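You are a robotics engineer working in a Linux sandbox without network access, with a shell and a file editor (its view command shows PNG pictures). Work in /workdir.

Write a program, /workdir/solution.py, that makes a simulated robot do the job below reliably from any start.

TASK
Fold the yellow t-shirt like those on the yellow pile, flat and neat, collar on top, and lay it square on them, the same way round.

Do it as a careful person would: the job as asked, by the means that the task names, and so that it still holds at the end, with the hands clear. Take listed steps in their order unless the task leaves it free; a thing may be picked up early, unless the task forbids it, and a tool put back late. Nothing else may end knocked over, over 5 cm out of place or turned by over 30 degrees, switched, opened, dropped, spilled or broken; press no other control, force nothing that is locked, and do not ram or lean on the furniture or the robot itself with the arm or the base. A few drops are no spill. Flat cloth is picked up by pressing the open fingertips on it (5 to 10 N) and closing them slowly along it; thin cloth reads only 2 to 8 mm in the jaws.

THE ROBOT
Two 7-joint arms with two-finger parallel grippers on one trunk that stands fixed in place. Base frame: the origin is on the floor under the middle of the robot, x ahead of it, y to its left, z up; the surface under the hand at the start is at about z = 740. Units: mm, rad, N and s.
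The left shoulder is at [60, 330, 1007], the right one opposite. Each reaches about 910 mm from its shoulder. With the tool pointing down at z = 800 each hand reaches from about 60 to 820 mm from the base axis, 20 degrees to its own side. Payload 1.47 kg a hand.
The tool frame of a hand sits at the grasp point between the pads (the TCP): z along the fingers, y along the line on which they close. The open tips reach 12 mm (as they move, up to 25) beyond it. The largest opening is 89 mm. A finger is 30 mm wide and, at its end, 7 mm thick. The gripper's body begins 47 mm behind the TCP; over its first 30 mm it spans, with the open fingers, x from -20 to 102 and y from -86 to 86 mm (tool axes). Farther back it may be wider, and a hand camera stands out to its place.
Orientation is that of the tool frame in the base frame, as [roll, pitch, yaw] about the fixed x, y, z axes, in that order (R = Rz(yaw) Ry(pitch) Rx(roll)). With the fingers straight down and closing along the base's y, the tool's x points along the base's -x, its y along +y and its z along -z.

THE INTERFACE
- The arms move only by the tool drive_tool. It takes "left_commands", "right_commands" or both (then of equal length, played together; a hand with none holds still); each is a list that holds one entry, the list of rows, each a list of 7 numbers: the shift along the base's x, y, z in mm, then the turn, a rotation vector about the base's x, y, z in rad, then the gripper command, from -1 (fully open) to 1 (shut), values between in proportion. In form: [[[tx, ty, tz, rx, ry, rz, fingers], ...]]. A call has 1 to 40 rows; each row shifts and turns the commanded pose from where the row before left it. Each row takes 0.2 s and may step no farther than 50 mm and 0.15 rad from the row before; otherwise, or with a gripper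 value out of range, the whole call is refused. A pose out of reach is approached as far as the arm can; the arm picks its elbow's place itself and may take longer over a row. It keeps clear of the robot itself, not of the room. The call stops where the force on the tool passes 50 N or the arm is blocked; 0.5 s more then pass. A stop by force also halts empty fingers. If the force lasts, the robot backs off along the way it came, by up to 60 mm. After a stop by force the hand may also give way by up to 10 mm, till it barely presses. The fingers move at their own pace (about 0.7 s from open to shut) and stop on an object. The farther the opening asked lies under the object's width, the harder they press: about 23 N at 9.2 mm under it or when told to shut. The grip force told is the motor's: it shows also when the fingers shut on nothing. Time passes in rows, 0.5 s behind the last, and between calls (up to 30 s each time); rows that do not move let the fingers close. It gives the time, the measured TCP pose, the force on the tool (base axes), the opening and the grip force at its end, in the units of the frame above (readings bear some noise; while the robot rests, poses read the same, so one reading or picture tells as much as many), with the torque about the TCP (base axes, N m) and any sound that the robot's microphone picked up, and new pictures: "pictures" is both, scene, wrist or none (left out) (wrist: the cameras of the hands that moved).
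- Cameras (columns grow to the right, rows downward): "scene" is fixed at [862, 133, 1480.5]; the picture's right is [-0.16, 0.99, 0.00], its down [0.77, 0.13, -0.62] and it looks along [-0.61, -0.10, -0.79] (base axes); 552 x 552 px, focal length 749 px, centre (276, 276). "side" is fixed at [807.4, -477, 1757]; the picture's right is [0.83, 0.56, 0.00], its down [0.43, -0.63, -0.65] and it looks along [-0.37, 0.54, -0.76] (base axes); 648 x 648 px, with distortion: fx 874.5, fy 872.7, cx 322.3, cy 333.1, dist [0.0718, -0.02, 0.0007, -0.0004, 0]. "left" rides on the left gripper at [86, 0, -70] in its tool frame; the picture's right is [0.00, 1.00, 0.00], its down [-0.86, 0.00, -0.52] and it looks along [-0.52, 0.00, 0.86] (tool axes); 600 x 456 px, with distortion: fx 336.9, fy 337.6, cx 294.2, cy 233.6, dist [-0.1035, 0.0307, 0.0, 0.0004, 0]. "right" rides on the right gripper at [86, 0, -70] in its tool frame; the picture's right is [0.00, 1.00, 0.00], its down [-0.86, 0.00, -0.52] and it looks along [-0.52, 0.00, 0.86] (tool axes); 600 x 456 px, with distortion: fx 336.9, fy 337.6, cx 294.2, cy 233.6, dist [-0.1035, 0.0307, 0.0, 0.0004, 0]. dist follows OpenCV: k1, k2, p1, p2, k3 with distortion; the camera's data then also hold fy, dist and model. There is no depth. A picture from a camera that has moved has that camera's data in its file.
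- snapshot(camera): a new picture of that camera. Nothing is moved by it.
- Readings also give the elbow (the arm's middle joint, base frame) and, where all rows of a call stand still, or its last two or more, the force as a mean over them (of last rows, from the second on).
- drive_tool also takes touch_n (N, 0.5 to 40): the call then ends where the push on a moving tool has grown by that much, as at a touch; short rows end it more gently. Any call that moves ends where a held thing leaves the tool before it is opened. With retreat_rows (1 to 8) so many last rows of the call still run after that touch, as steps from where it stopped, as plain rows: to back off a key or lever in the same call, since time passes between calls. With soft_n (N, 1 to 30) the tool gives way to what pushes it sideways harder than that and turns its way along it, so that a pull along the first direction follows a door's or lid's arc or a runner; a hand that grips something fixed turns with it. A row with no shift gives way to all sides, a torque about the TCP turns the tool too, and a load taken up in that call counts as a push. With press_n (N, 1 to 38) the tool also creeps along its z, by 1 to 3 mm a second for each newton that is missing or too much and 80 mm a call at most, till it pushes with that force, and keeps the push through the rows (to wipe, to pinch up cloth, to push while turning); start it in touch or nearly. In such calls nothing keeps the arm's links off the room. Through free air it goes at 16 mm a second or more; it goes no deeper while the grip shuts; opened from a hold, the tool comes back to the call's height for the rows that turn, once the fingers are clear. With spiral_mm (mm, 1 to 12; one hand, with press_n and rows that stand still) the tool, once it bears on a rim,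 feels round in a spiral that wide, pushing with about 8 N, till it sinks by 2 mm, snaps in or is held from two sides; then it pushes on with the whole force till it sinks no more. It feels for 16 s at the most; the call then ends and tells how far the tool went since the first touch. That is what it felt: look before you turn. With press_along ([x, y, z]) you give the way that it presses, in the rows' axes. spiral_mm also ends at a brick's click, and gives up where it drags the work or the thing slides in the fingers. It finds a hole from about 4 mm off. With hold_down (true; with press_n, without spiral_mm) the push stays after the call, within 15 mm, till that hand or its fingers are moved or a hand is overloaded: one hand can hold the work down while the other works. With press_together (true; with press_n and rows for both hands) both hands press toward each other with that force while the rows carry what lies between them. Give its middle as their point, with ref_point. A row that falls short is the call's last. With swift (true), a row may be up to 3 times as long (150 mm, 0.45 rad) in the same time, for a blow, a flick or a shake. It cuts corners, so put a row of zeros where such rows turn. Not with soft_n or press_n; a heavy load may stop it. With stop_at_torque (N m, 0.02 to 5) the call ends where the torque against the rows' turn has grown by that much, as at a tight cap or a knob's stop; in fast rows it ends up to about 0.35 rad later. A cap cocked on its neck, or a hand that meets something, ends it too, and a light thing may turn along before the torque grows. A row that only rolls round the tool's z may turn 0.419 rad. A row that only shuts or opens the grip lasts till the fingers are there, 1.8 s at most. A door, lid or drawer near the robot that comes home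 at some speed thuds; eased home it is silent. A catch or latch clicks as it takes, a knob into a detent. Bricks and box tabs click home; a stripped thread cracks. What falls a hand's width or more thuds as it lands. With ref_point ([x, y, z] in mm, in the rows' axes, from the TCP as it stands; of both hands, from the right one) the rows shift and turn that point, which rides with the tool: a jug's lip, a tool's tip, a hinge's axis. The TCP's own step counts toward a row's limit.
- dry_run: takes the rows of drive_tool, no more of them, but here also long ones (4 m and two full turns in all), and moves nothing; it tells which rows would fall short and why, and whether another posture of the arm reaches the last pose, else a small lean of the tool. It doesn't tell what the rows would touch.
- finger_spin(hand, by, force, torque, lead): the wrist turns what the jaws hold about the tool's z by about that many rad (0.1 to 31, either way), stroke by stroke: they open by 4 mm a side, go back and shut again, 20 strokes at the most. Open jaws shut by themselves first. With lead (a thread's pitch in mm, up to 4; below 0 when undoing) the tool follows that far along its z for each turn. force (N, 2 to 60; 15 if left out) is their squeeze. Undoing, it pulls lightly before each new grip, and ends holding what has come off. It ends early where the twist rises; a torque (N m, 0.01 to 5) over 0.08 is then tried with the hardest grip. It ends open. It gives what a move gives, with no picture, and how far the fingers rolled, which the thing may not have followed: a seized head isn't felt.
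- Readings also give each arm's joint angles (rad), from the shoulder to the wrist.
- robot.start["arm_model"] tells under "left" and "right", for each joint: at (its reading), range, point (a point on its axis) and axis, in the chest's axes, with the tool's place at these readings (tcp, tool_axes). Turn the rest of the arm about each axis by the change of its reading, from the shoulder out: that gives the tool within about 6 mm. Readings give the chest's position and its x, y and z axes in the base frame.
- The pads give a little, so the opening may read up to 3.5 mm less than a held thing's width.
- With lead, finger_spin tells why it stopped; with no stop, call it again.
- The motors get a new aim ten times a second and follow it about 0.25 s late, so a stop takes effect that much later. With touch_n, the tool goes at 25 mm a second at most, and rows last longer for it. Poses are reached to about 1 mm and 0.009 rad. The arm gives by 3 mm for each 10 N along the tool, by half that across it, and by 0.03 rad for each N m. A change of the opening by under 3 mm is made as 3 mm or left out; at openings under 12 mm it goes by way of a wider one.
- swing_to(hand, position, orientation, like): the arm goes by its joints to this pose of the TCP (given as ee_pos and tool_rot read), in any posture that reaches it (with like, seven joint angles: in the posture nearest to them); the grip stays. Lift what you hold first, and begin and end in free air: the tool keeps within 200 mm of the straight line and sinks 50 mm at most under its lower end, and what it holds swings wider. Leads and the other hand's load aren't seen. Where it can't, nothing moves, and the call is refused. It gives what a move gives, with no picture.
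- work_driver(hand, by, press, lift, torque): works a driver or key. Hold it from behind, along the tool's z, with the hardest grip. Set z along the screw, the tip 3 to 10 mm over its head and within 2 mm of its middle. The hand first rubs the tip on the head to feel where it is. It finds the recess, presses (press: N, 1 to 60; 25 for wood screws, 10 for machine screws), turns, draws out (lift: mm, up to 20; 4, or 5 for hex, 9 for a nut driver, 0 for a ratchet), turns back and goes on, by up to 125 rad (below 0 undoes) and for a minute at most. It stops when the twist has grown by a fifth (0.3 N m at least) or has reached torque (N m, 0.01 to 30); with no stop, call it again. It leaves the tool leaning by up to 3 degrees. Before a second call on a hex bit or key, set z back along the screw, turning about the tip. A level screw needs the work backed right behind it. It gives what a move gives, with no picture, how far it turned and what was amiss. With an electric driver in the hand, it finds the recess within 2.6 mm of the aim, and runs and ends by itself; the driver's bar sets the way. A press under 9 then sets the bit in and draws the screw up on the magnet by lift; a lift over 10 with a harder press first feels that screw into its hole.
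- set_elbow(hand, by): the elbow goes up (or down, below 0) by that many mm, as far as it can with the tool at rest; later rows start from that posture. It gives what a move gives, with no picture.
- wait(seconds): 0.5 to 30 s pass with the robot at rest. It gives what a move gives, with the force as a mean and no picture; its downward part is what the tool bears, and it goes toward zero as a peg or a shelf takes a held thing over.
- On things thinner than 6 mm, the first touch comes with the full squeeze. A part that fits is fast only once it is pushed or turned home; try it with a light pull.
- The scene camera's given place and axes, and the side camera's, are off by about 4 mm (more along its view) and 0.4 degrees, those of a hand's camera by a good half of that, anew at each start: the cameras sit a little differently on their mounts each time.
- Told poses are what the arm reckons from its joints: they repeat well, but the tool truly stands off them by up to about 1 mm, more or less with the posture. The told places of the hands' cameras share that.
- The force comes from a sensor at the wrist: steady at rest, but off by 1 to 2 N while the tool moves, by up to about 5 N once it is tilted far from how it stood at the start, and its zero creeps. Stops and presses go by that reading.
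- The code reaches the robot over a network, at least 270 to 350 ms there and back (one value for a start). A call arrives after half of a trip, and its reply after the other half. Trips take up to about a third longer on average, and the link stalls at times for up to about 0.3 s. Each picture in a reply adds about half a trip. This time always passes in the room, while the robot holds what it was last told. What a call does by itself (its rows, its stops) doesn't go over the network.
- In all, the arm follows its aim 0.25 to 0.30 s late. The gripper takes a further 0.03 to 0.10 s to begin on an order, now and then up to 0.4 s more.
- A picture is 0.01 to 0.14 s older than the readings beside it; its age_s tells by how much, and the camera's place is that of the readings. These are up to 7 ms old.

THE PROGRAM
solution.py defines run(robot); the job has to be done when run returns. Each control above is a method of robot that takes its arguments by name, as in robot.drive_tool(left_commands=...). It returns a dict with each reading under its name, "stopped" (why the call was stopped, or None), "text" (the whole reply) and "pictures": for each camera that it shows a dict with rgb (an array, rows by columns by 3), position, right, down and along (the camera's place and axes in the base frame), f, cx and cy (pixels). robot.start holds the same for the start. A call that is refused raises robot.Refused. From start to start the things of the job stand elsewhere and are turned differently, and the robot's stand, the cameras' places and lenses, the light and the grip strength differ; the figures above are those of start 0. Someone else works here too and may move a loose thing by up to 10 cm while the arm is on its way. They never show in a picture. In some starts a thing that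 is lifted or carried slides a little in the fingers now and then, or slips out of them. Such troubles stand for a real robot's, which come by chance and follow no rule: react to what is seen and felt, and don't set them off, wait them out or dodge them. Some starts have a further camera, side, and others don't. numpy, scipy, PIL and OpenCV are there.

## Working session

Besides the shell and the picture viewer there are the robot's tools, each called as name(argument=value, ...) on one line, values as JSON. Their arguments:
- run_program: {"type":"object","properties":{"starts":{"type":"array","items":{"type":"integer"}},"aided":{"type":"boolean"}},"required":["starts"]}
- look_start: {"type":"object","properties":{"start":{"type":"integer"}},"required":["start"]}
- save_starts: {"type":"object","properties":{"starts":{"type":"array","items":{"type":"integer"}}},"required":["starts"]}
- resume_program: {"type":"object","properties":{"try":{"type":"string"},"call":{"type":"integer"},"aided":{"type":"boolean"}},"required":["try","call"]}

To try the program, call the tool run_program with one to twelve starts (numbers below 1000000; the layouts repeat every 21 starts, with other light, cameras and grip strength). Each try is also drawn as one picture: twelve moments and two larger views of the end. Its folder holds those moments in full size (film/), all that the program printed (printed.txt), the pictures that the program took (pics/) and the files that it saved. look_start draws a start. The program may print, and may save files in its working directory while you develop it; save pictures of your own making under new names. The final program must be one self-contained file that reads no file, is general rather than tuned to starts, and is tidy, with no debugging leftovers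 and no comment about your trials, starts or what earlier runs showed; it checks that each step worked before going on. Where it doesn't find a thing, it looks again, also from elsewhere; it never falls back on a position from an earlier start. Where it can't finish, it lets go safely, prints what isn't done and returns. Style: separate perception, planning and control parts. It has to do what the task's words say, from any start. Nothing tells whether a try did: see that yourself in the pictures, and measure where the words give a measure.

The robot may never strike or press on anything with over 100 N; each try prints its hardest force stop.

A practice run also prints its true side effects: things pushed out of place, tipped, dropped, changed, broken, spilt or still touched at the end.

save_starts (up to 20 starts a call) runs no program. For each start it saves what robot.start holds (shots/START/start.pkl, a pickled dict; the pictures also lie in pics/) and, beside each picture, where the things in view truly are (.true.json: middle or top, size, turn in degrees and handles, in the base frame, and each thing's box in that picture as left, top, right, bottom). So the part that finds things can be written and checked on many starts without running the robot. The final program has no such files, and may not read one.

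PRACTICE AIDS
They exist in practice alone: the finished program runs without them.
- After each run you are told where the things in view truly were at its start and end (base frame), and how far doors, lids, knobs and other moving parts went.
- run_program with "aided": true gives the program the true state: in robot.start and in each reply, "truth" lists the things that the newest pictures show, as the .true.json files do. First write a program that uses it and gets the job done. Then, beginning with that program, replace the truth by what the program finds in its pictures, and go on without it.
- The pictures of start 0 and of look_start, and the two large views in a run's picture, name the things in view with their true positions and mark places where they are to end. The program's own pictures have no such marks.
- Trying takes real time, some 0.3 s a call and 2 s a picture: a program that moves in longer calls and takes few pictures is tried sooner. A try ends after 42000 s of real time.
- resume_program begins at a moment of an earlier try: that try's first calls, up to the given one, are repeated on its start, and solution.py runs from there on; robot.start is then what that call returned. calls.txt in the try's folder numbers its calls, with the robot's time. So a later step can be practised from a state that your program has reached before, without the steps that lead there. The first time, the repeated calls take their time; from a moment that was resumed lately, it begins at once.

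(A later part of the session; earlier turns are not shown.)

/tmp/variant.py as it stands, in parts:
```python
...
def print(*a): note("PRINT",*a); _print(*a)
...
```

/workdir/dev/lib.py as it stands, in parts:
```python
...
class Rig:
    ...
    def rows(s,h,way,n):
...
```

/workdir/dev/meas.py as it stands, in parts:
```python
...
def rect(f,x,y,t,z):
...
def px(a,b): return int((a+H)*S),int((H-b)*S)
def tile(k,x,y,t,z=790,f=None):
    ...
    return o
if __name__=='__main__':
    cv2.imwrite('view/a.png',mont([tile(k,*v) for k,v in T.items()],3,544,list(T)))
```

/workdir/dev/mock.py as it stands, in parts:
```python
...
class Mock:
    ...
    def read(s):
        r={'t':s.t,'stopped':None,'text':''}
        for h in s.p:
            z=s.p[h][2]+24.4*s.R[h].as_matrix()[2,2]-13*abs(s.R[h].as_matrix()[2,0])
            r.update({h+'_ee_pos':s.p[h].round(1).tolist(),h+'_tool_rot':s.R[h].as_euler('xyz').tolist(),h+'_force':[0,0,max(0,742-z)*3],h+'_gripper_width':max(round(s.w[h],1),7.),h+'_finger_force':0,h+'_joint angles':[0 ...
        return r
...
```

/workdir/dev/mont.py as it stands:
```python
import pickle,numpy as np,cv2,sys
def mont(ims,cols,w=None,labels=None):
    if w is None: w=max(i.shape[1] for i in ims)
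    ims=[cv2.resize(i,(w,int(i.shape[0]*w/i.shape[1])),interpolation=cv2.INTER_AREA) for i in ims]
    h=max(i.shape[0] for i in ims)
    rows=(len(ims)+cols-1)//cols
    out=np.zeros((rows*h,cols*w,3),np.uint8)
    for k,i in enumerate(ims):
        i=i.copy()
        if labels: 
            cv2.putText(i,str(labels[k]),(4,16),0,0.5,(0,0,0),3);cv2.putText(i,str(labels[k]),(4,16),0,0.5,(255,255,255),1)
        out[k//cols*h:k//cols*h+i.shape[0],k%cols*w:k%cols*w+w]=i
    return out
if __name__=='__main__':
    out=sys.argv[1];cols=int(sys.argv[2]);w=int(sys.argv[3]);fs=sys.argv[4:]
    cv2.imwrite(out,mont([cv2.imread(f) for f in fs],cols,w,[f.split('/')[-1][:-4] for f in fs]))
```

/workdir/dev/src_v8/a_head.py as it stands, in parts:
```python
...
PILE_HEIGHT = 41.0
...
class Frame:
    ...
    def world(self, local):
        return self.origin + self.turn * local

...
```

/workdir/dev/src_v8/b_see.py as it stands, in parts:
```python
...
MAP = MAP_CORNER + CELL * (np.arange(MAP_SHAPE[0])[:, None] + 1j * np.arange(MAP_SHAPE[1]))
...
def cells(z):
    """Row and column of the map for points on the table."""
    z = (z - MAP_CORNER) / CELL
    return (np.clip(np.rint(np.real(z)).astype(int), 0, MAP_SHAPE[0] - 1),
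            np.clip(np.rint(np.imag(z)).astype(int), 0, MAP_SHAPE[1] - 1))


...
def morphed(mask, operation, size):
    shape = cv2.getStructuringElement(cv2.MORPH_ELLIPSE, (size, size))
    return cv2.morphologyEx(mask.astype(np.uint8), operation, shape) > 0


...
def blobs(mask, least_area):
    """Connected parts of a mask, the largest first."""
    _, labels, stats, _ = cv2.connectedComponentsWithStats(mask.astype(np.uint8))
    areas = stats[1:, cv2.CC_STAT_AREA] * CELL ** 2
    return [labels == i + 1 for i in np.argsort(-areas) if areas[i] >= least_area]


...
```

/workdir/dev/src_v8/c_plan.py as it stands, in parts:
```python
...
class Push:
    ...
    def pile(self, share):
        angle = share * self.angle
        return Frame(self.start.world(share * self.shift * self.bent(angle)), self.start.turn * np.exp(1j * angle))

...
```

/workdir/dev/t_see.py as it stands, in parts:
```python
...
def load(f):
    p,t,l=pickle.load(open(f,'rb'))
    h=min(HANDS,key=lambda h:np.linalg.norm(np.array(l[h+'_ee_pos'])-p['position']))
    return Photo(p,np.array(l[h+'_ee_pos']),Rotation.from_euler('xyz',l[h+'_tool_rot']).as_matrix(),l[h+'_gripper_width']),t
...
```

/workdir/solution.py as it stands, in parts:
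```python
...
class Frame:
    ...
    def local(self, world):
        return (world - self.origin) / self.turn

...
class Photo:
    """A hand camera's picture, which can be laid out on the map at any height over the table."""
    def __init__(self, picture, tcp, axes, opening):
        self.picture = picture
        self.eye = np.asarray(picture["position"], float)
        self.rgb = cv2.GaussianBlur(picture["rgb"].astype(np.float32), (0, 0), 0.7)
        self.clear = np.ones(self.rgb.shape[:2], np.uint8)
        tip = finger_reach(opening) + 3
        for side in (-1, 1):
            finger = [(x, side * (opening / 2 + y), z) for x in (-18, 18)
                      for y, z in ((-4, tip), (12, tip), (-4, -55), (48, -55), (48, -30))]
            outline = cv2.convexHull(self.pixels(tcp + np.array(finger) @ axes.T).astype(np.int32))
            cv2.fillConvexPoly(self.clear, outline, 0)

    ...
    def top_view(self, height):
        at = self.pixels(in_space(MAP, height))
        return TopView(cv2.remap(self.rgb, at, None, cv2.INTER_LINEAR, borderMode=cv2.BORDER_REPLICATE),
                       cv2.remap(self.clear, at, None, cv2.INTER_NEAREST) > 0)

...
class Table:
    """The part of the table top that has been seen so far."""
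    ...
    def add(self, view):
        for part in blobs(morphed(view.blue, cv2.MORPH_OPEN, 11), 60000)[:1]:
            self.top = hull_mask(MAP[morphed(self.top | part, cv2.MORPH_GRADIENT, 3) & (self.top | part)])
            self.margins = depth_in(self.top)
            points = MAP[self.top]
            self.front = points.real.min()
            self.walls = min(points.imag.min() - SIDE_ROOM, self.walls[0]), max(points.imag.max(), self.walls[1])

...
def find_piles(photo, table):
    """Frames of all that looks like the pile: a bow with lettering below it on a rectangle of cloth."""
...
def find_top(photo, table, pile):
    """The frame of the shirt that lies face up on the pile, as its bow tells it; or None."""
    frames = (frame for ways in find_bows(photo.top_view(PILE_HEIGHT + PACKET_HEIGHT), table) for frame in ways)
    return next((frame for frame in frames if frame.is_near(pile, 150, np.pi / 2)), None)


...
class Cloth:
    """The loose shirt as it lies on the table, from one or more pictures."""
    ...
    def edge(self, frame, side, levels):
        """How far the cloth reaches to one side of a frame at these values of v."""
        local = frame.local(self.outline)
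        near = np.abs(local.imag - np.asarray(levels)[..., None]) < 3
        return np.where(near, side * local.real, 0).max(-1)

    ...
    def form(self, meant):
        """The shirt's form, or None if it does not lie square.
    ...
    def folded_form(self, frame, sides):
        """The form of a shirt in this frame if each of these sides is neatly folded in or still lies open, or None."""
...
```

```bash
cd /workdir && cat src/[a-e]_*.py | diff - solution.py | wc -l && python - <<'E'
import sys,cv2
sys.path.insert(0,'dev')
from meas import *
T={'028_start59':(579,-495,-118),'028_start60':(649,-588,-120)}
cv2.imwrite('view/a.png',mont([tile(k,*v,z=797) for k,v in T.items()],2,544,list(T)))
E
cat dev/dl.py | head -60; cat dev/build.sh; sed -n 582,606p solution.py; sed -n 683,704p solution.py
```

```text
0
028_start59 x -82..114 y -119..113 size 196 x 232
   L [-79. -79. -80. -80. -81. -82. -82. -82. -82. -81. -74.] 
   R [ 91.  93.  98. 103. 105. 109. 111. 114. 113. 109.  89.]
028_start60 x -107..96 y -122..111 size 204 x 234
   L [ -81.  -84.  -86.  -89.  -96. -103. -107. -106.  -96.  -93.  -68.] 
   R [96. 91. 89. 86. 86. 86. 87. 89. 89. 87. 79.]
import glob,re,sys
for f in sorted(glob.glob('runs/01[6-9]*/log.txt')+glob.glob('runs/0[2-9]*/log.txt')):
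    L=open(f).read().split('\n')
    for i,l in enumerate(L):
        if re.match(r'\s*> deliver',l):
            offs=[x.strip() for x in L[:i] if x.strip().startswith('offs')]
            take=next((j for j in range(i,min(i+5,len(L))) if '> take' in L[j]),None)
            if take is None: continue
            st=re.findall(r'yaw(-?\d+) lean([\d.]+)@(-?\d+)',L[take])
            p=next((j for j in range(take,len(L)) if 'drive12' in L[j] and float(re.findall(r'\]w([\d.]+)',L[j])[0])<20),None)
            if p is None: continue
            w=re.findall(r'\]w([\d.]+)',L[p]),re.findall(r'\]w([\d.]+)',L[p+1])
            top=next((x.strip() for x in L[p:p+40] if x.strip().startswith('top') or 'Its print' in x),'')
            tr=next((x.strip() for x in L[p:p+45] if 'TRUTH' in x),'')
            c=lambda s:re.sub(r'offs (F\[.*?\] )?|\.\d+','',s)
            print(f[5:-8],' '.join('/'.join(s) for s in st),'w','/'.join(w[0]),'/'.join(w[1]),'|',re.sub(r'[A-Za-z,;\']+ ?','',top)[:26] if 'Its' in top else top[4:19],'|',re.sub(r'own.*neck','neck',tr)[14:]);print('     ',c(offs[-2]) if len(offs)>1 else '','>',c(offs[-1]) if offs else '')
#!/bin/bash
cd /workdir
if [ "$1" = final ]; then cat src/[a-e]_*.py > solution.py; else cat src/[a-e]_*.py dev/hooks.py $1 > solution.py; fi
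python -m py_compile solution.py && wc -l solution.py
# Planning
# ======================================================================================

SHOULDERS = {"left": 60 + 330j, "right": 60 - 330j}
SHOULDER_HEIGHT = 1007.0 - TABLE_Z
UPPER_ARM, FOREARM, ELBOW_CRANK, WRIST_OFFSET, HAND_LENGTH = 297.7, 351.2, 0.223, 76.0, 271.4
NEAREST_HEAP = 365.0  # nearer to its shoulder, an arm is too stiff to press gently on thick cloth
MAST, MAST_RADIUS = -20 + 0j, 100.0
RUB_RADIUS = 80.0  # how far from its middle the pile rubs on the table, on average
# The hand as balls: x, y, z from the fingertips in tool axes, and radius.
HAND_BALLS = np.array([(0, 18, -19, 16), (0, -18, -19, 16), (0, 0, -55, 30), (0, 55, -95, 32), (0, -55, -95, 32),
                       (84, 0, -100, 32), (0, 0, -130, 48), (0, 0, -200, 45), (0, 0, -280, 55)], float)
RADII = np.concatenate([HAND_BALLS[:, 3], np.full(4, 55.0)])
WALL_RADII = np.concatenate([HAND_BALLS[:, 3] + 20, np.full(4, 130.0)])  # the arm picks its elbow's place itself
ORDERS = ((0, 1), (1, 0))  # which of two grips the left and the right hand take
UNFOLDABLE = 16.0          # the cost of a site from which the shirt has to be moved again
BEARINGS = np.exp(2j * np.pi * np.arange(24) / 24)

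INSET = 13.0         # how far inside its edge the cloth is pinched
DRAG = 50.0          # how far the shirt is drawn on over the table once it has all come down, to smooth it
STROKE = 40.0        # how far the opened fingers stroke out the pleat that they held
SPINE_HEIGHT = 24.0  # of the fingertips over the pile when they let the folded shirt go
OVERSHOOT = 15.0     # how far beyond the pile's collar end the hanging shirt comes down, as it creeps after the hands


@dataclass
class Fold:
    """Grips that are turned over a line, all in the shirt's frame."""
    grips: np.ndarray
    line: complex    # a point of the line
    across: complex  # the way over it
    layers: tuple    # how thick the cloth lies under each grip when it is over, in mm
    takeup: tuple    # by how much each grip stops short of its mirror image
    askew: float     # by how many rad the jaws may be turned off the line
    stroke: float    # how far the fingers stroke the cloth flat once they are open

    def goals(self):
        goals = self.grips + self.across * (2 * np.real((self.line - self.grips) / self.across) - np.array(self.takeup))
        return goals + 3 * unit(goals - goals[::-1])  # a little farther apart, to keep the edge taut

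    def route(self, frame, order):
        """The arcs of the hands."""
        hands, ways = dict(zip(HANDS, order)), self.goals() - self.grips
        return [({hand: frame.world(self.grips[i] + share * ways[i]) for hand, i in hands.items()},
                 {hand: share * self.layers[i] + rise * abs(ways[i]) for hand, i in hands.items()}, 1)
                for share, rise in ((0.12, 0.2), (0.35, 0.33), (0.6, 0.31), (0.85, 0.16), (1.0, 0.0))]
```

View /workdir/view/a.png

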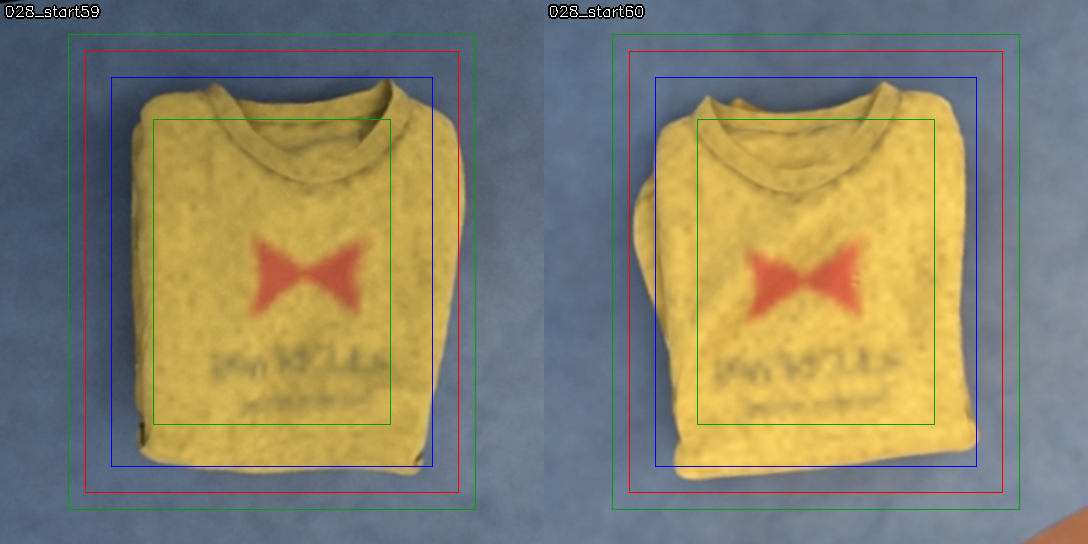

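```bash
cd /workdir && sed -n 1357,1388p solution.py; for d in runs/029_*; do echo $d $(stat -c %y $d/pics/$(ls $d/pics | head -1) | cut -c12-19) $(stat -c %y $d/printed.txt | cut -c12-19) $(stat -c %y $d/film.png | cut -c12-19); done; python - <<'E'
import sys,cv2,glob
sys.path.insert(0,'dev')
from mont import mont
fs=sorted(glob.glob('runs/029_start57/pics/*.png'),key=lambda s:int(s.split('/')[-1].split('_')[0]))[-16:]
cv2.imwrite('view/a.png',mont([cv2.imread(f) for f in fs],4,450,[f.split('/')[-1] for f in fs]))
E
```

```text
class Allowance:
    """The number of steps and the time that a part of the job may take."""

    def __init__(self, steps, seconds):
        self.steps, self.seconds = steps, seconds
        self.taken, self.begun = 0, time.time()

    def covers(self, more):
        """Whether so many more steps fit in, at the pace so far."""
        pace = (time.time() - self.begun) / max(self.taken, 1)
        return self.taken + more <= self.steps and (self.taken + more) * pace < self.seconds


class Job:
    """Looks at the shirt, takes the step that its state calls for, and looks again."""

    def __init__(self, robot):
        self.table = Table()
        self.arms = Arms(robot, self.table)
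        self.plan = None
        self.cloth = None
        self.allowance = None
        self.near = 550 + 100j  # where to look for the shirt
        self.meant = None       # the form that the last fold was to give
        self.passes = []        # the holds by which the shirt has been spread
        self.last_grips = []    # where the hands last laid it down
        self.setbacks = 0       # in a row
        self.home = None        # where the pile stood before it was slid
        self.delivered = False  # whether the shirt has been laid on the pile
        self.top = None         # how it lies there, in the pile's frame
        self.neat = False       # whether it lies there as it should

runs/029_start29 00:00:00 13:29:17 00:00:00
runs/029_start32 00:00:00 15:35:55 00:00:00
runs/029_start42 00:00:00 13:25:56 00:00:00
runs/029_start47 00:00:00 14:17:33 00:00:00
runs/029_start55 00:00:00 13:25:14 00:00:00
runs/029_start57 00:00:00 13:37:46 00:00:00
```

View /workdir/view/a.png

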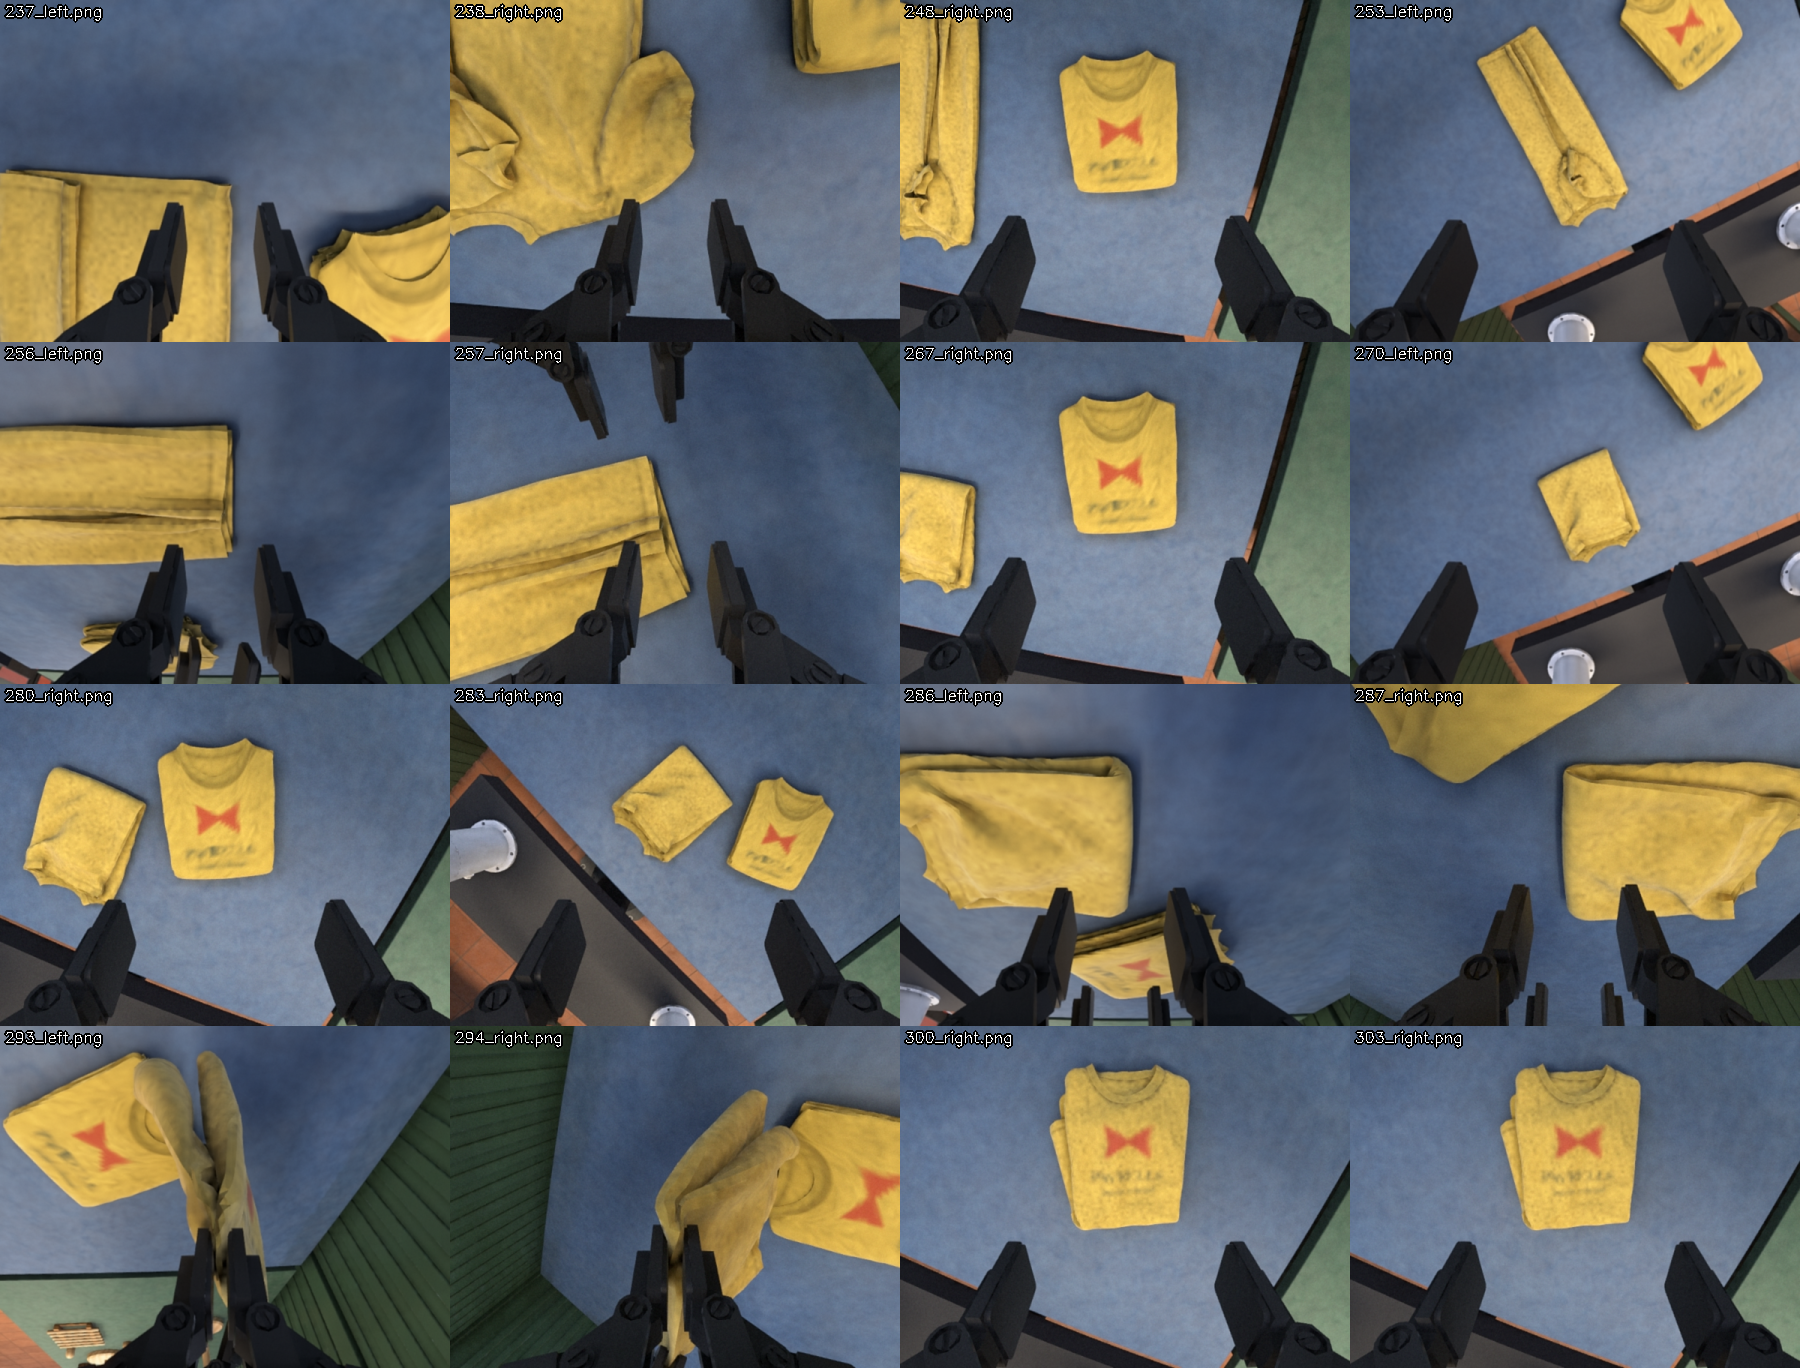

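```bash
cd /workdir && ls runs | cut -c1-3 | uniq -c | tr '\n' ';'; echo; for d in runs/024_* runs/028_*; do echo $d $(stat -c %y $d/printed.txt | cut -c9-19) $(tail -1 $d/calls.txt); done
cat > dev/rep.py <<'E'
import cv2,sys,glob,json,pickle,numpy as np
sys.path.insert(0,'.');sys.path.insert(0,'dev')
from solution import *
def photo(f):
    c=json.load(open(f[:-4]+'.json'));c['rgb']=cv2.imread(f)[...,::-1].copy()
    for k in('right','down','along','position'):c[k]=np.array(c[k],float)
    M=np.array([[0,1,0],[-.857,0,-.515],[-.515,0,.857]]).T
    axes=np.array([c['right'],c['down'],c['along']]).T@M.T
    return Photo(c,c['position']-axes@[86,0,-70],axes,89)
def files(d): return sorted([f for f in glob.glob(d+'/pics/*.png') if f.endswith(('left.png','right.png'))],key=lambda s:int(s.split('/')[-1].split('_')[0]))
def go(d):
    fs=files(d);table=Table();pile=frame=None;rec={};out=[];low=0
    Z=[json.load(open(f[:-4]+'.json'))['position'][2]-740 for f in fs]
    for f,z in zip(fs,Z):
        look,close=abs(z-570)<6,abs(z-440)<1.5
        if not(look or close): low+=1;continue
        p=photo(f)
        if len(out)==0 and frame is None or look: table.add(p.top_view(0))
        if close:
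            if 'packet' in rec and low>=4:
                top=find_top(p,table,pile)
                rec.update(f=f,pile=pile,top=top,table=pickle.loads(pickle.dumps(table)));out.append(rec);rec={};frame=None
            else:
                ps=find_piles(p,table)
                if ps:pile=ps[0]
        elif pile is not None:
            c=Cloth([p],table,pile)
            if c.found and len(c.unseen)<30 and not c.face_up:
                fm=c.form(None) if c.area>120000 else None
                if fm: frame=fm.frame;rec={}
                elif frame is not None:
                    fm=c.folded_form(frame,(1,-1))
                    if fm and len(fm.folded)==2:
                        lv=np.linspace(-50,30-fm.length,15)
                        rec['packet' if fm.doubled else 'strip']=(f,frame,lv,c.edge(frame,1,lv),c.edge(frame,-1,lv))
        low=0
    return out
if __name__=='__main__':
    from multiprocessing import Pool
    ds=sorted(d for a in sys.argv[2:] for d in glob.glob(f'runs/{a}_start*'))
    R=[r for o in Pool(2).map(go,ds,1) for r in o]
    pickle.dump(R,open(sys.argv[1],'wb'))
    for r in R:
        t=r['top'];o=r['pile'].local(t.origin) if t else np.nan
        print(r['f'],np.round(o),t and round(np.degrees(np.angle(t.turn/r['pile'].turn))))
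E
time python dev/rep.py /tmp/rep.pkl 024 028 029
```

```text
      1 003;      4 004;      8 005;      1 006;      1 007;      1 008;     12 009;     12 010;     12 011;      1 012;      1 013;     12 014;      2 015;     12 016;      1 017;      6 018;      7 019;      6 020;      1 021;      6 022;      1 023;      6 024;      1 025;      1 026;      1 027;      6 028;      6 029;
runs/024_start20 02 23:40:10 433 1004.0 s snapshot
runs/024_start22 02 22:27:25 155 390.5 s snapshot
runs/024_start27 02 23:35:11 376 963.5 s snapshot
runs/024_start30 02 22:25:33 161 396.9 s snapshot
runs/024_start37 02 23:05:45 280 714.4 s snapshot
runs/024_start38 03 04:21:55 1463 3263.5 s snapshot
runs/028_start23 03 09:55:36 134 336.2 s snapshot
runs/028_start28 03 09:54:58 134 333.9 s snapshot
runs/028_start45 03 11:23:03 535 1465.9 s snapshot
runs/028_start59 03 10:19:08 280 626.8 s snapshot
runs/028_start60 03 12:33:34 1006 2355.6 s snapshot
runs/028_start75 03 09:56:26 163 407.7 s snapshot
runs/028_start28/pics/165_right.png (-0+15j) 3
runs/028_start60/pics/241_right.png (-13+10j) 11
runs/028_start60/pics/520_right.png (-17-5j) 13
runs/028_start60/pics/1053_right.png (-5+8j) 5
runs/028_start75/pics/185_right.png (12+24j) -7
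runs/029_start29/pics/250_right.png (11+13j) -2
runs/029_start32/pics/476_right.png (16+26j) -4
runs/029_start32/pics/709_right.png (22+14j) -8
runs/029_start32/pics/858_right.png (10+14j) -5
runs/029_start42/pics/256_right.png (3+13j) 6
runs/029_start47/pics/196_right.png 1j -1
runs/029_start47/pics/353_right.png (-12+1j) 17
runs/029_start47/pics/500_right.png (-5+3j) 8
runs/029_start57/pics/300_right.png (15+21j) -3
real	0m35.133s
user	0m58.436s
sys	0m6.562s
```

```bash
cd /workdir && python - <<'E'
import sys,json
sys.path.insert(0,'dev')
from rep import *
for d in ('runs/028_start23','runs/024_start22','runs/029_start55'):
    print([(f.split('/')[-1][:5],round(json.load(open(f[:-4]+'.json'))['position'][2]-740)) for f in files(d)])
E
sed -n 1126,1160p solution.py
```

```text
[('000_l', 383), ('000_r', 404), ('004_l', 569), ('005_r', 570), ('008_r', 441), ('012_l', 569), ('016_l', 221), ('017_r', 232), ('035_r', 440), ('039_l', 568), ('043_l', 569), ('047_l', 187), ('048_r', 223), ('063_r', 440), ('066_l', 569), ('070_l', 232), ('071_r', 223), ('085_r', 440), ('090_l', 569), ('093_l', 233), ('095_r', 248), ('107_r', 441), ('110_l', 569), ('114_l', 221), ('115_r', 235), ('125_r', 440), ('129_l', 569), ('132_l', 185), ('133_r', 248), ('144_r', 441), ('147_l', 570), ('150_l', 187), ('151_r', 189), ('157_l', 325), ('158_r', 339), ('165_r', 442)]
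[]
[('000_l', 400), ('000_r', 416), ('004_l', 569), ('005_r', 571), ('008_r', 440), ('012_r', 571), ('016_l', 188), ('017_r', 205), ('034_r', 440), ('038_l', 569), ('042_r', 571), ('046_l', 221), ('047_r', 241), ('067_r', 440), ('072_r', 570), ('076_l', 221), ('077_r', 223), ('095_r', 440), ('098_l', 569), ('102_l', 204), ('103_r', 222), ('115_r', 440), ('119_r', 569), ('122_l', 569), ('126_l', 222), ('127_r', 204), ('139_r', 440), ('142_l', 569), ('146_l', 234), ('147_r', 223), ('161_r', 440), ('164_l', 570), ('167_r', 571), ('171_l', 239), ('172_r', 222), ('182_r', 441), ('185_r', 570), ('188_l', 569), ('192_l', 221), ('193_r', 233), ('203_r', 440), ('206_l', 570), ('209_l', 243), ('210_r', 247), ('220_r', 441), ('223_l', 569), ('226_l', 244), ('227_r', 188), ('233_l', 396), ('234_r', 354), ('241_r', 441)]
def look_pose(hand, target, height):
    """The pose that holds a hand's camera this high, as nearly over the target as it can."""
    offset = target - SHOULDERS[hand]
    out = np.clip(abs(offset), 430, 640)
    pose = Pose(0j, 0.0, unit(offset), unit(offset) * (0.34 + np.arctan2(abs(offset) - out, height)))
    axes = pose.axes()
    tip = in_space(SHOULDERS[hand] + unit(offset) * out, height) - axes @ [86, 0, -70 - FINGERTIP]
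    return Pose(tip[0] + 1j * tip[1], tip[2] - pose.tip(axes)[2], pose.yaw, pose.lean)


def looking_hand(table, target, height):
    """The hand that looks down on a target best."""
    def cost(hand):
        pose = look_pose(hand, target, height)
        balls, _ = posture(hand, replace(pose, yaw=np.array([pose.yaw]), lean=np.array([pose.lean])))
        room = np.min(table.off_walls(1j * balls[..., 1]) - WALL_RADII)
        return abs(abs(target - SHOULDERS[hand]) - 540) + 4 * max(10 - room, 0)
    return min(HANDS, key=cost)


def rest_pose(hand):
    """A pose from which a hand neither hides the table nor hinders the other one."""
    return Pose(SHOULDERS[hand] + 300, 380.0, 1 + 0j, 0.1 + 0j)


# ======================================================================================
# Control
# ======================================================================================

PINCH_OPEN, HEAP_OPEN, SPINE_OPEN, SHUT = 34.0, 40.0, 44.0, 0.0  # openings of the jaws
PINCH_FORCE = 6.0
PRESS_ROWS, SHUT_ROWS = 5, 7  # how long a pinch presses first, and how long it takes to shut
HOVER = 110.0
ELBOW_UP = [0.0, -0.3, 0.0, 1.3, 0.0, 1.2, 0.0]
```

```bash
cd /workdir && for d in runs/015_* runs/016_* runs/019_*; do echo $d $(stat -c %y $d/printed.txt | cut -c9-19) $(tail -1 $d/calls.txt); done | sort -k2,3; ls runs/024_start22 runs/022_*/ | head -40; df -h . | tail -1
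python - <<'E'
s=open('dev/rep.py').read()
s=s.replace("abs(z-440)<1.5","abs(z-440)<5").replace("low+=1;continue","low+=1;ph=[];continue").replace("low=0\n    Z","low=0;ph=[]\n    Z").replace("c=Cloth([p],table,pile)","ph.append(p);c=Cloth(ph,table,pile)").replace("        if close:\n","        if close:\n            ph=[]\n")
s=s.replace("look,close=abs","pair=any(abs(int(g.split('/')[-1].split('_')[0])-int(f.split('/')[-1].split('_')[0]))==1 for g in fs)\n        look,close=abs").replace("abs(z-440)<5","abs(z-440)<5 and not pair")
open('dev/rep.py','w').write(s)
E
time python dev/rep.py /tmp/rep.pkl 028 029
```

```text
runs/015_start12 01 17:14:56 29 73.3 s snapshot
runs/015_start18 01 17:15:35 21 46.6 s swing_to
runs/016_start1 01 18:35:38 128 311.3 s snapshot
runs/016_start13 01 18:59:05 219 567.8 s drive_tool
runs/016_start14 01 18:59:22 256 676.1 s snapshot
runs/016_start17 01 18:59:38 253 563.6 s snapshot
runs/016_start5 01 19:02:42 248 655.8 s snapshot
runs/016_start18 01 19:04:51 311 738.7 s snapshot
runs/016_start7 01 19:04:51 231 593.0 s snapshot
runs/016_start10 01 19:06:52 278 728.2 s snapshot
runs/016_start3 01 19:08:10 242 672.9 s drive_tool
runs/016_start6 01 19:08:31 242 667.9 s snapshot
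runs/016_start19 01 19:17:53 289 766.1 s snapshot
runs/016_start9 01 19:19:34 249 686.9 s drive_tool
runs/019_start13 01 21:38:35 198 437.7 s drive_tool
runs/019_start9 01 22:47:22 286 723.6 s snapshot
runs/019_start4 01 22:51:48 300 822.8 s snapshot
runs/019_start0 01 22:53:09 286 727.8 s snapshot
runs/019_start3 01 22:54:01 264 703.7 s drive_tool
runs/019_start18 01 23:07:13 410 1015.1 s snapshot
runs/019_start19 01 23:07:34 300 783.2 s snapshot
runs/022_start25/:
calls.txt
film.png
log.txt
p01_left.pkl
p02_right.pkl
p03_right.pkl
p04_left.pkl
p05_right.pkl
p06_left.pkl
p07_left.pkl
p08_right.pkl
p09_right.pkl
p10_left.pkl
p11_left.pkl
p12_right.pkl
p13_right.pkl
p14_left.pkl
p15_left.pkl
p16_right.pkl
p17_right.pkl
p18_left.pkl
p19_left.pkl
p20_right.pkl
p21_right.pkl
p22_left.pkl
p23_left.pkl
p24_right.pkl
p25_right.pkl
p26_left.pkl
p27_left.pkl
p28_right.pkl
p29_right.pkl
p30_left.pkl
p31_left.pkl
p32_right.pkl
p33_right.pkl
p34_left.pkl
p35_left.pkl
p36_right.pkl
/dev/vda        252G  5.3G   76G   7% /
runs/028_start23/pics/165_right.png (-8+11j) 8
runs/028_start28/pics/165_right.png (-0+15j) 3
runs/028_start45/pics/244_right.png (-22+7j) 9
runs/028_start45/pics/592_right.png (-11+16j) 5
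runs/028_start59/pics/307_right.png (19+8j) 4
runs/028_start60/pics/241_right.png (-13+10j) 11
runs/028_start60/pics/520_right.png (-17-5j) 13
runs/028_start60/pics/1053_right.png (-5+8j) 5
runs/028_start75/pics/185_right.png (12+24j) -7
runs/029_start29/pics/250_right.png (11+13j) -2
runs/029_start32/pics/709_right.png (22+14j) -8
runs/029_start32/pics/858_right.png (10+14j) -5
runs/029_start42/pics/256_right.png (3+13j) 6
runs/029_start47/pics/183_right.png (-16+8j) 11
runs/029_start47/pics/353_right.png (-12+1j) 17
runs/029_start47/pics/500_right.png (-5+3j) 8
runs/029_start55/pics/241_right.png (3-1j) 4
runs/029_start57/pics/300_right.png (15+21j) -3
real	0m37.260s
user	1m2.957s
sys	0m7.243s
```

```bash
cd /workdir && cat > dev/rep2.py <<'E'
import sys,pickle
sys.path.insert(0,'dev')
from rep import *
import meas
from mont import mont
R=pickle.load(open(sys.argv[1],'rb'));ims=[];lab=[];rows=[]
for r in R:
    p=photo(r['f']);pile=r['pile'];t=r['top']
    v=p.top_view(PILE_HEIGHT+14)
    m=morphed(v.yellow|v.red,cv2.MORPH_OPEN,3)&r['table'].top
    m=next(b for b in blobs(m,6000) if b[cells(pile.world(60+0j))])
    loc=pile.local(MAP[m]);lv=np.arange(-90,81,10)
    e=[np.array([(s*loc.real)[abs(loc.imag-l)<2].max() for l in lv]) for s in(1,-1)]
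    ear=[(x-np.linspace(x[:2].max(),x[-2:].max(),len(x))).max() for x in e]
    o=pile.local(t.origin);a=np.degrees(np.angle(t.turn/pile.turn))
    s=''
    if 'strip' in r:
        f,fr,l,a1,a2=r['strip'];mid=(a1-a2)/2;k=np.polyfit(l,mid,1)
        s+=' strip top %3.0f/%3.0f mid %3.0f/%3.0f hem %3.0f/%3.0f'%(a1[:3].mean(),a2[:3].mean(),a1[6:9].mean(),a2[6:9].mean(),a1[-2:].mean(),a2[-2:].mean())
        rows.append((mid[:3].mean(),mid[6:9].mean(),mid[-2:].mean(),o.real,a,ear[0]-ear[1]))
    f,fr,l,a1,a2=r['packet'];s+=' pack top %3.0f/%3.0f sp %3.0f/%3.0f'%(a1[:3].mean(),a2[:3].mean(),a1[-3:].mean(),a2[-3:].mean())
    n=r['f'][14:16]+'_'+r['f'].split('/')[-1][:4]
    print(n,s,'| off %3.0f %3.0f a %3.0f ear %2.0f %2.0f max %3.0f %3.0f'%(o.real,o.imag,a,*ear,e[0].max(),e[1].max()))
    im,_,_=meas.rect(r['f'],pile.origin.real,pile.origin.imag,np.degrees(np.angle(pile.turn)),795)
    cv2.rectangle(im,meas.px(-94.5,114.5),meas.px(94.5,-114.5),(255,0,0),1)
    ims.append(im);lab.append(n+' ear %.0f'%max(ear))
np.set_printoptions(precision=2,suppress=True);print(np.corrcoef(np.array(rows).T))
cv2.imwrite('view/a.png',mont(ims,6,310,lab))
E
python dev/rep2.py /tmp/rep.pkl
```

```text
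23_165_  strip top  78/ 91 mid  74/ 83 hem  74/ 69 pack top  83/ 91 sp  79/ 85 | off  -8  11 a   8 ear  2  5 max  87  95
28_165_  strip top  93/ 91 mid  92/ 90 hem  87/ 73 pack top  94/ 90 sp  91/ 94 | off  -0  15 a   3 ear  0 10 max  92  98
45_244_  strip top  86/ 91 mid  83/ 86 hem  72/ 77 pack top  86/ 92 sp  77/ 99 | off -22   7 a   9 ear  7  0 max  95  95
45_592_  strip top  84/ 95 mid  85/ 90 hem  72/ 82 pack top  84/ 98 sp  90/ 90 | off -11  16 a   5 ear  1  5 max  88 109
59_307_  strip top  93/ 90 mid  91/ 83 hem  88/ 71 pack top  95/ 93 sp 100/ 79 | off  19   8 a   4 ear  6  2 max 108  88
60_241_  strip top  99/ 90 mid  96/ 82 hem  86/ 68 pack top  98/ 91 sp  99/ 85 | off -13  10 a  11 ear 11  6 max  94 107
60_520_  strip top  88/ 85 mid  83/ 84 hem  76/ 78 pack top  91/ 88 sp  83/ 89 | off -17  -5 a  13 ear 12  7 max  96 102
60_1053  strip top  88/ 93 mid  87/ 88 hem  79/ 76 pack top  92/ 93 sp  91/ 91 | off  -5   8 a   5 ear 10 16 max  96 110
75_185_  strip top  89/ 90 mid  82/ 83 hem  78/ 68 pack top  92/ 92 sp  94/ 83 | off  12  24 a  -7 ear  3  3 max 105  95
29_250_  strip top  90/ 91 mid  87/ 85 hem  81/ 74 pack top  90/ 93 sp  96/ 80 | off  11  13 a  -2 ear  2  0 max  99  88
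32_709_  strip top  99/ 88 mid  93/ 87 hem  84/ 76 pack top 100/ 90 sp 103/ 79 | off  22  14 a  -8 ear  3  2 max 106  88
32_858_  strip top  96/ 87 mid  89/ 84 hem  78/ 77 pack top  98/ 89 sp  92/ 85 | off  10  14 a  -5 ear  3  5 max 102  92
42_256_  strip top  95/ 89 mid  82/ 84 hem  72/ 79 pack top  99/ 88 sp  84/ 94 | off   3  13 a   6 ear 14  5 max 103  95
47_183_  strip top  95/ 90 mid  91/ 86 hem  82/ 75 pack top  96/ 91 sp  87/ 93 | off -16   8 a  11 ear  0 10 max  86 115
47_353_  strip top  92/ 86 mid  85/ 79 hem  74/ 68 pack top  91/ 89 sp  85/ 84 | off -12   1 a  17 ear  0  9 max  86 115
47_500_  strip top  96/ 92 mid  89/ 86 hem  79/ 76 pack top  96/ 96 sp  91/ 93 | off  -5   3 a   8 ear  1  5 max 105 108
55_241_  strip top  96/ 84 mid  89/ 81 hem  82/ 77 pack top  96/ 85 sp  89/ 85 | off   3  -1 a   4 ear  4  4 max  98  96
57_300_  strip top  84/ 94 mid  78/ 92 hem  77/ 79 pack top  84/ 97 sp  80/ 92 | off  15  21 a  -3 ear  1 18 max 105 103
[[ 1.    0.84  0.39  0.17 -0.    0.3 ]
 [ 0.84  1.    0.64  0.02  0.17  0.31]
 [ 0.39  0.64  1.    0.27 -0.06 -0.02]
 [ 0.17  0.02  0.27  1.   -0.85 -0.05]
 [-0.    0.17 -0.06 -0.85  1.    0.05]
 [ 0.3   0.31 -0.02 -0.05  0.05  1.  ]]
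```

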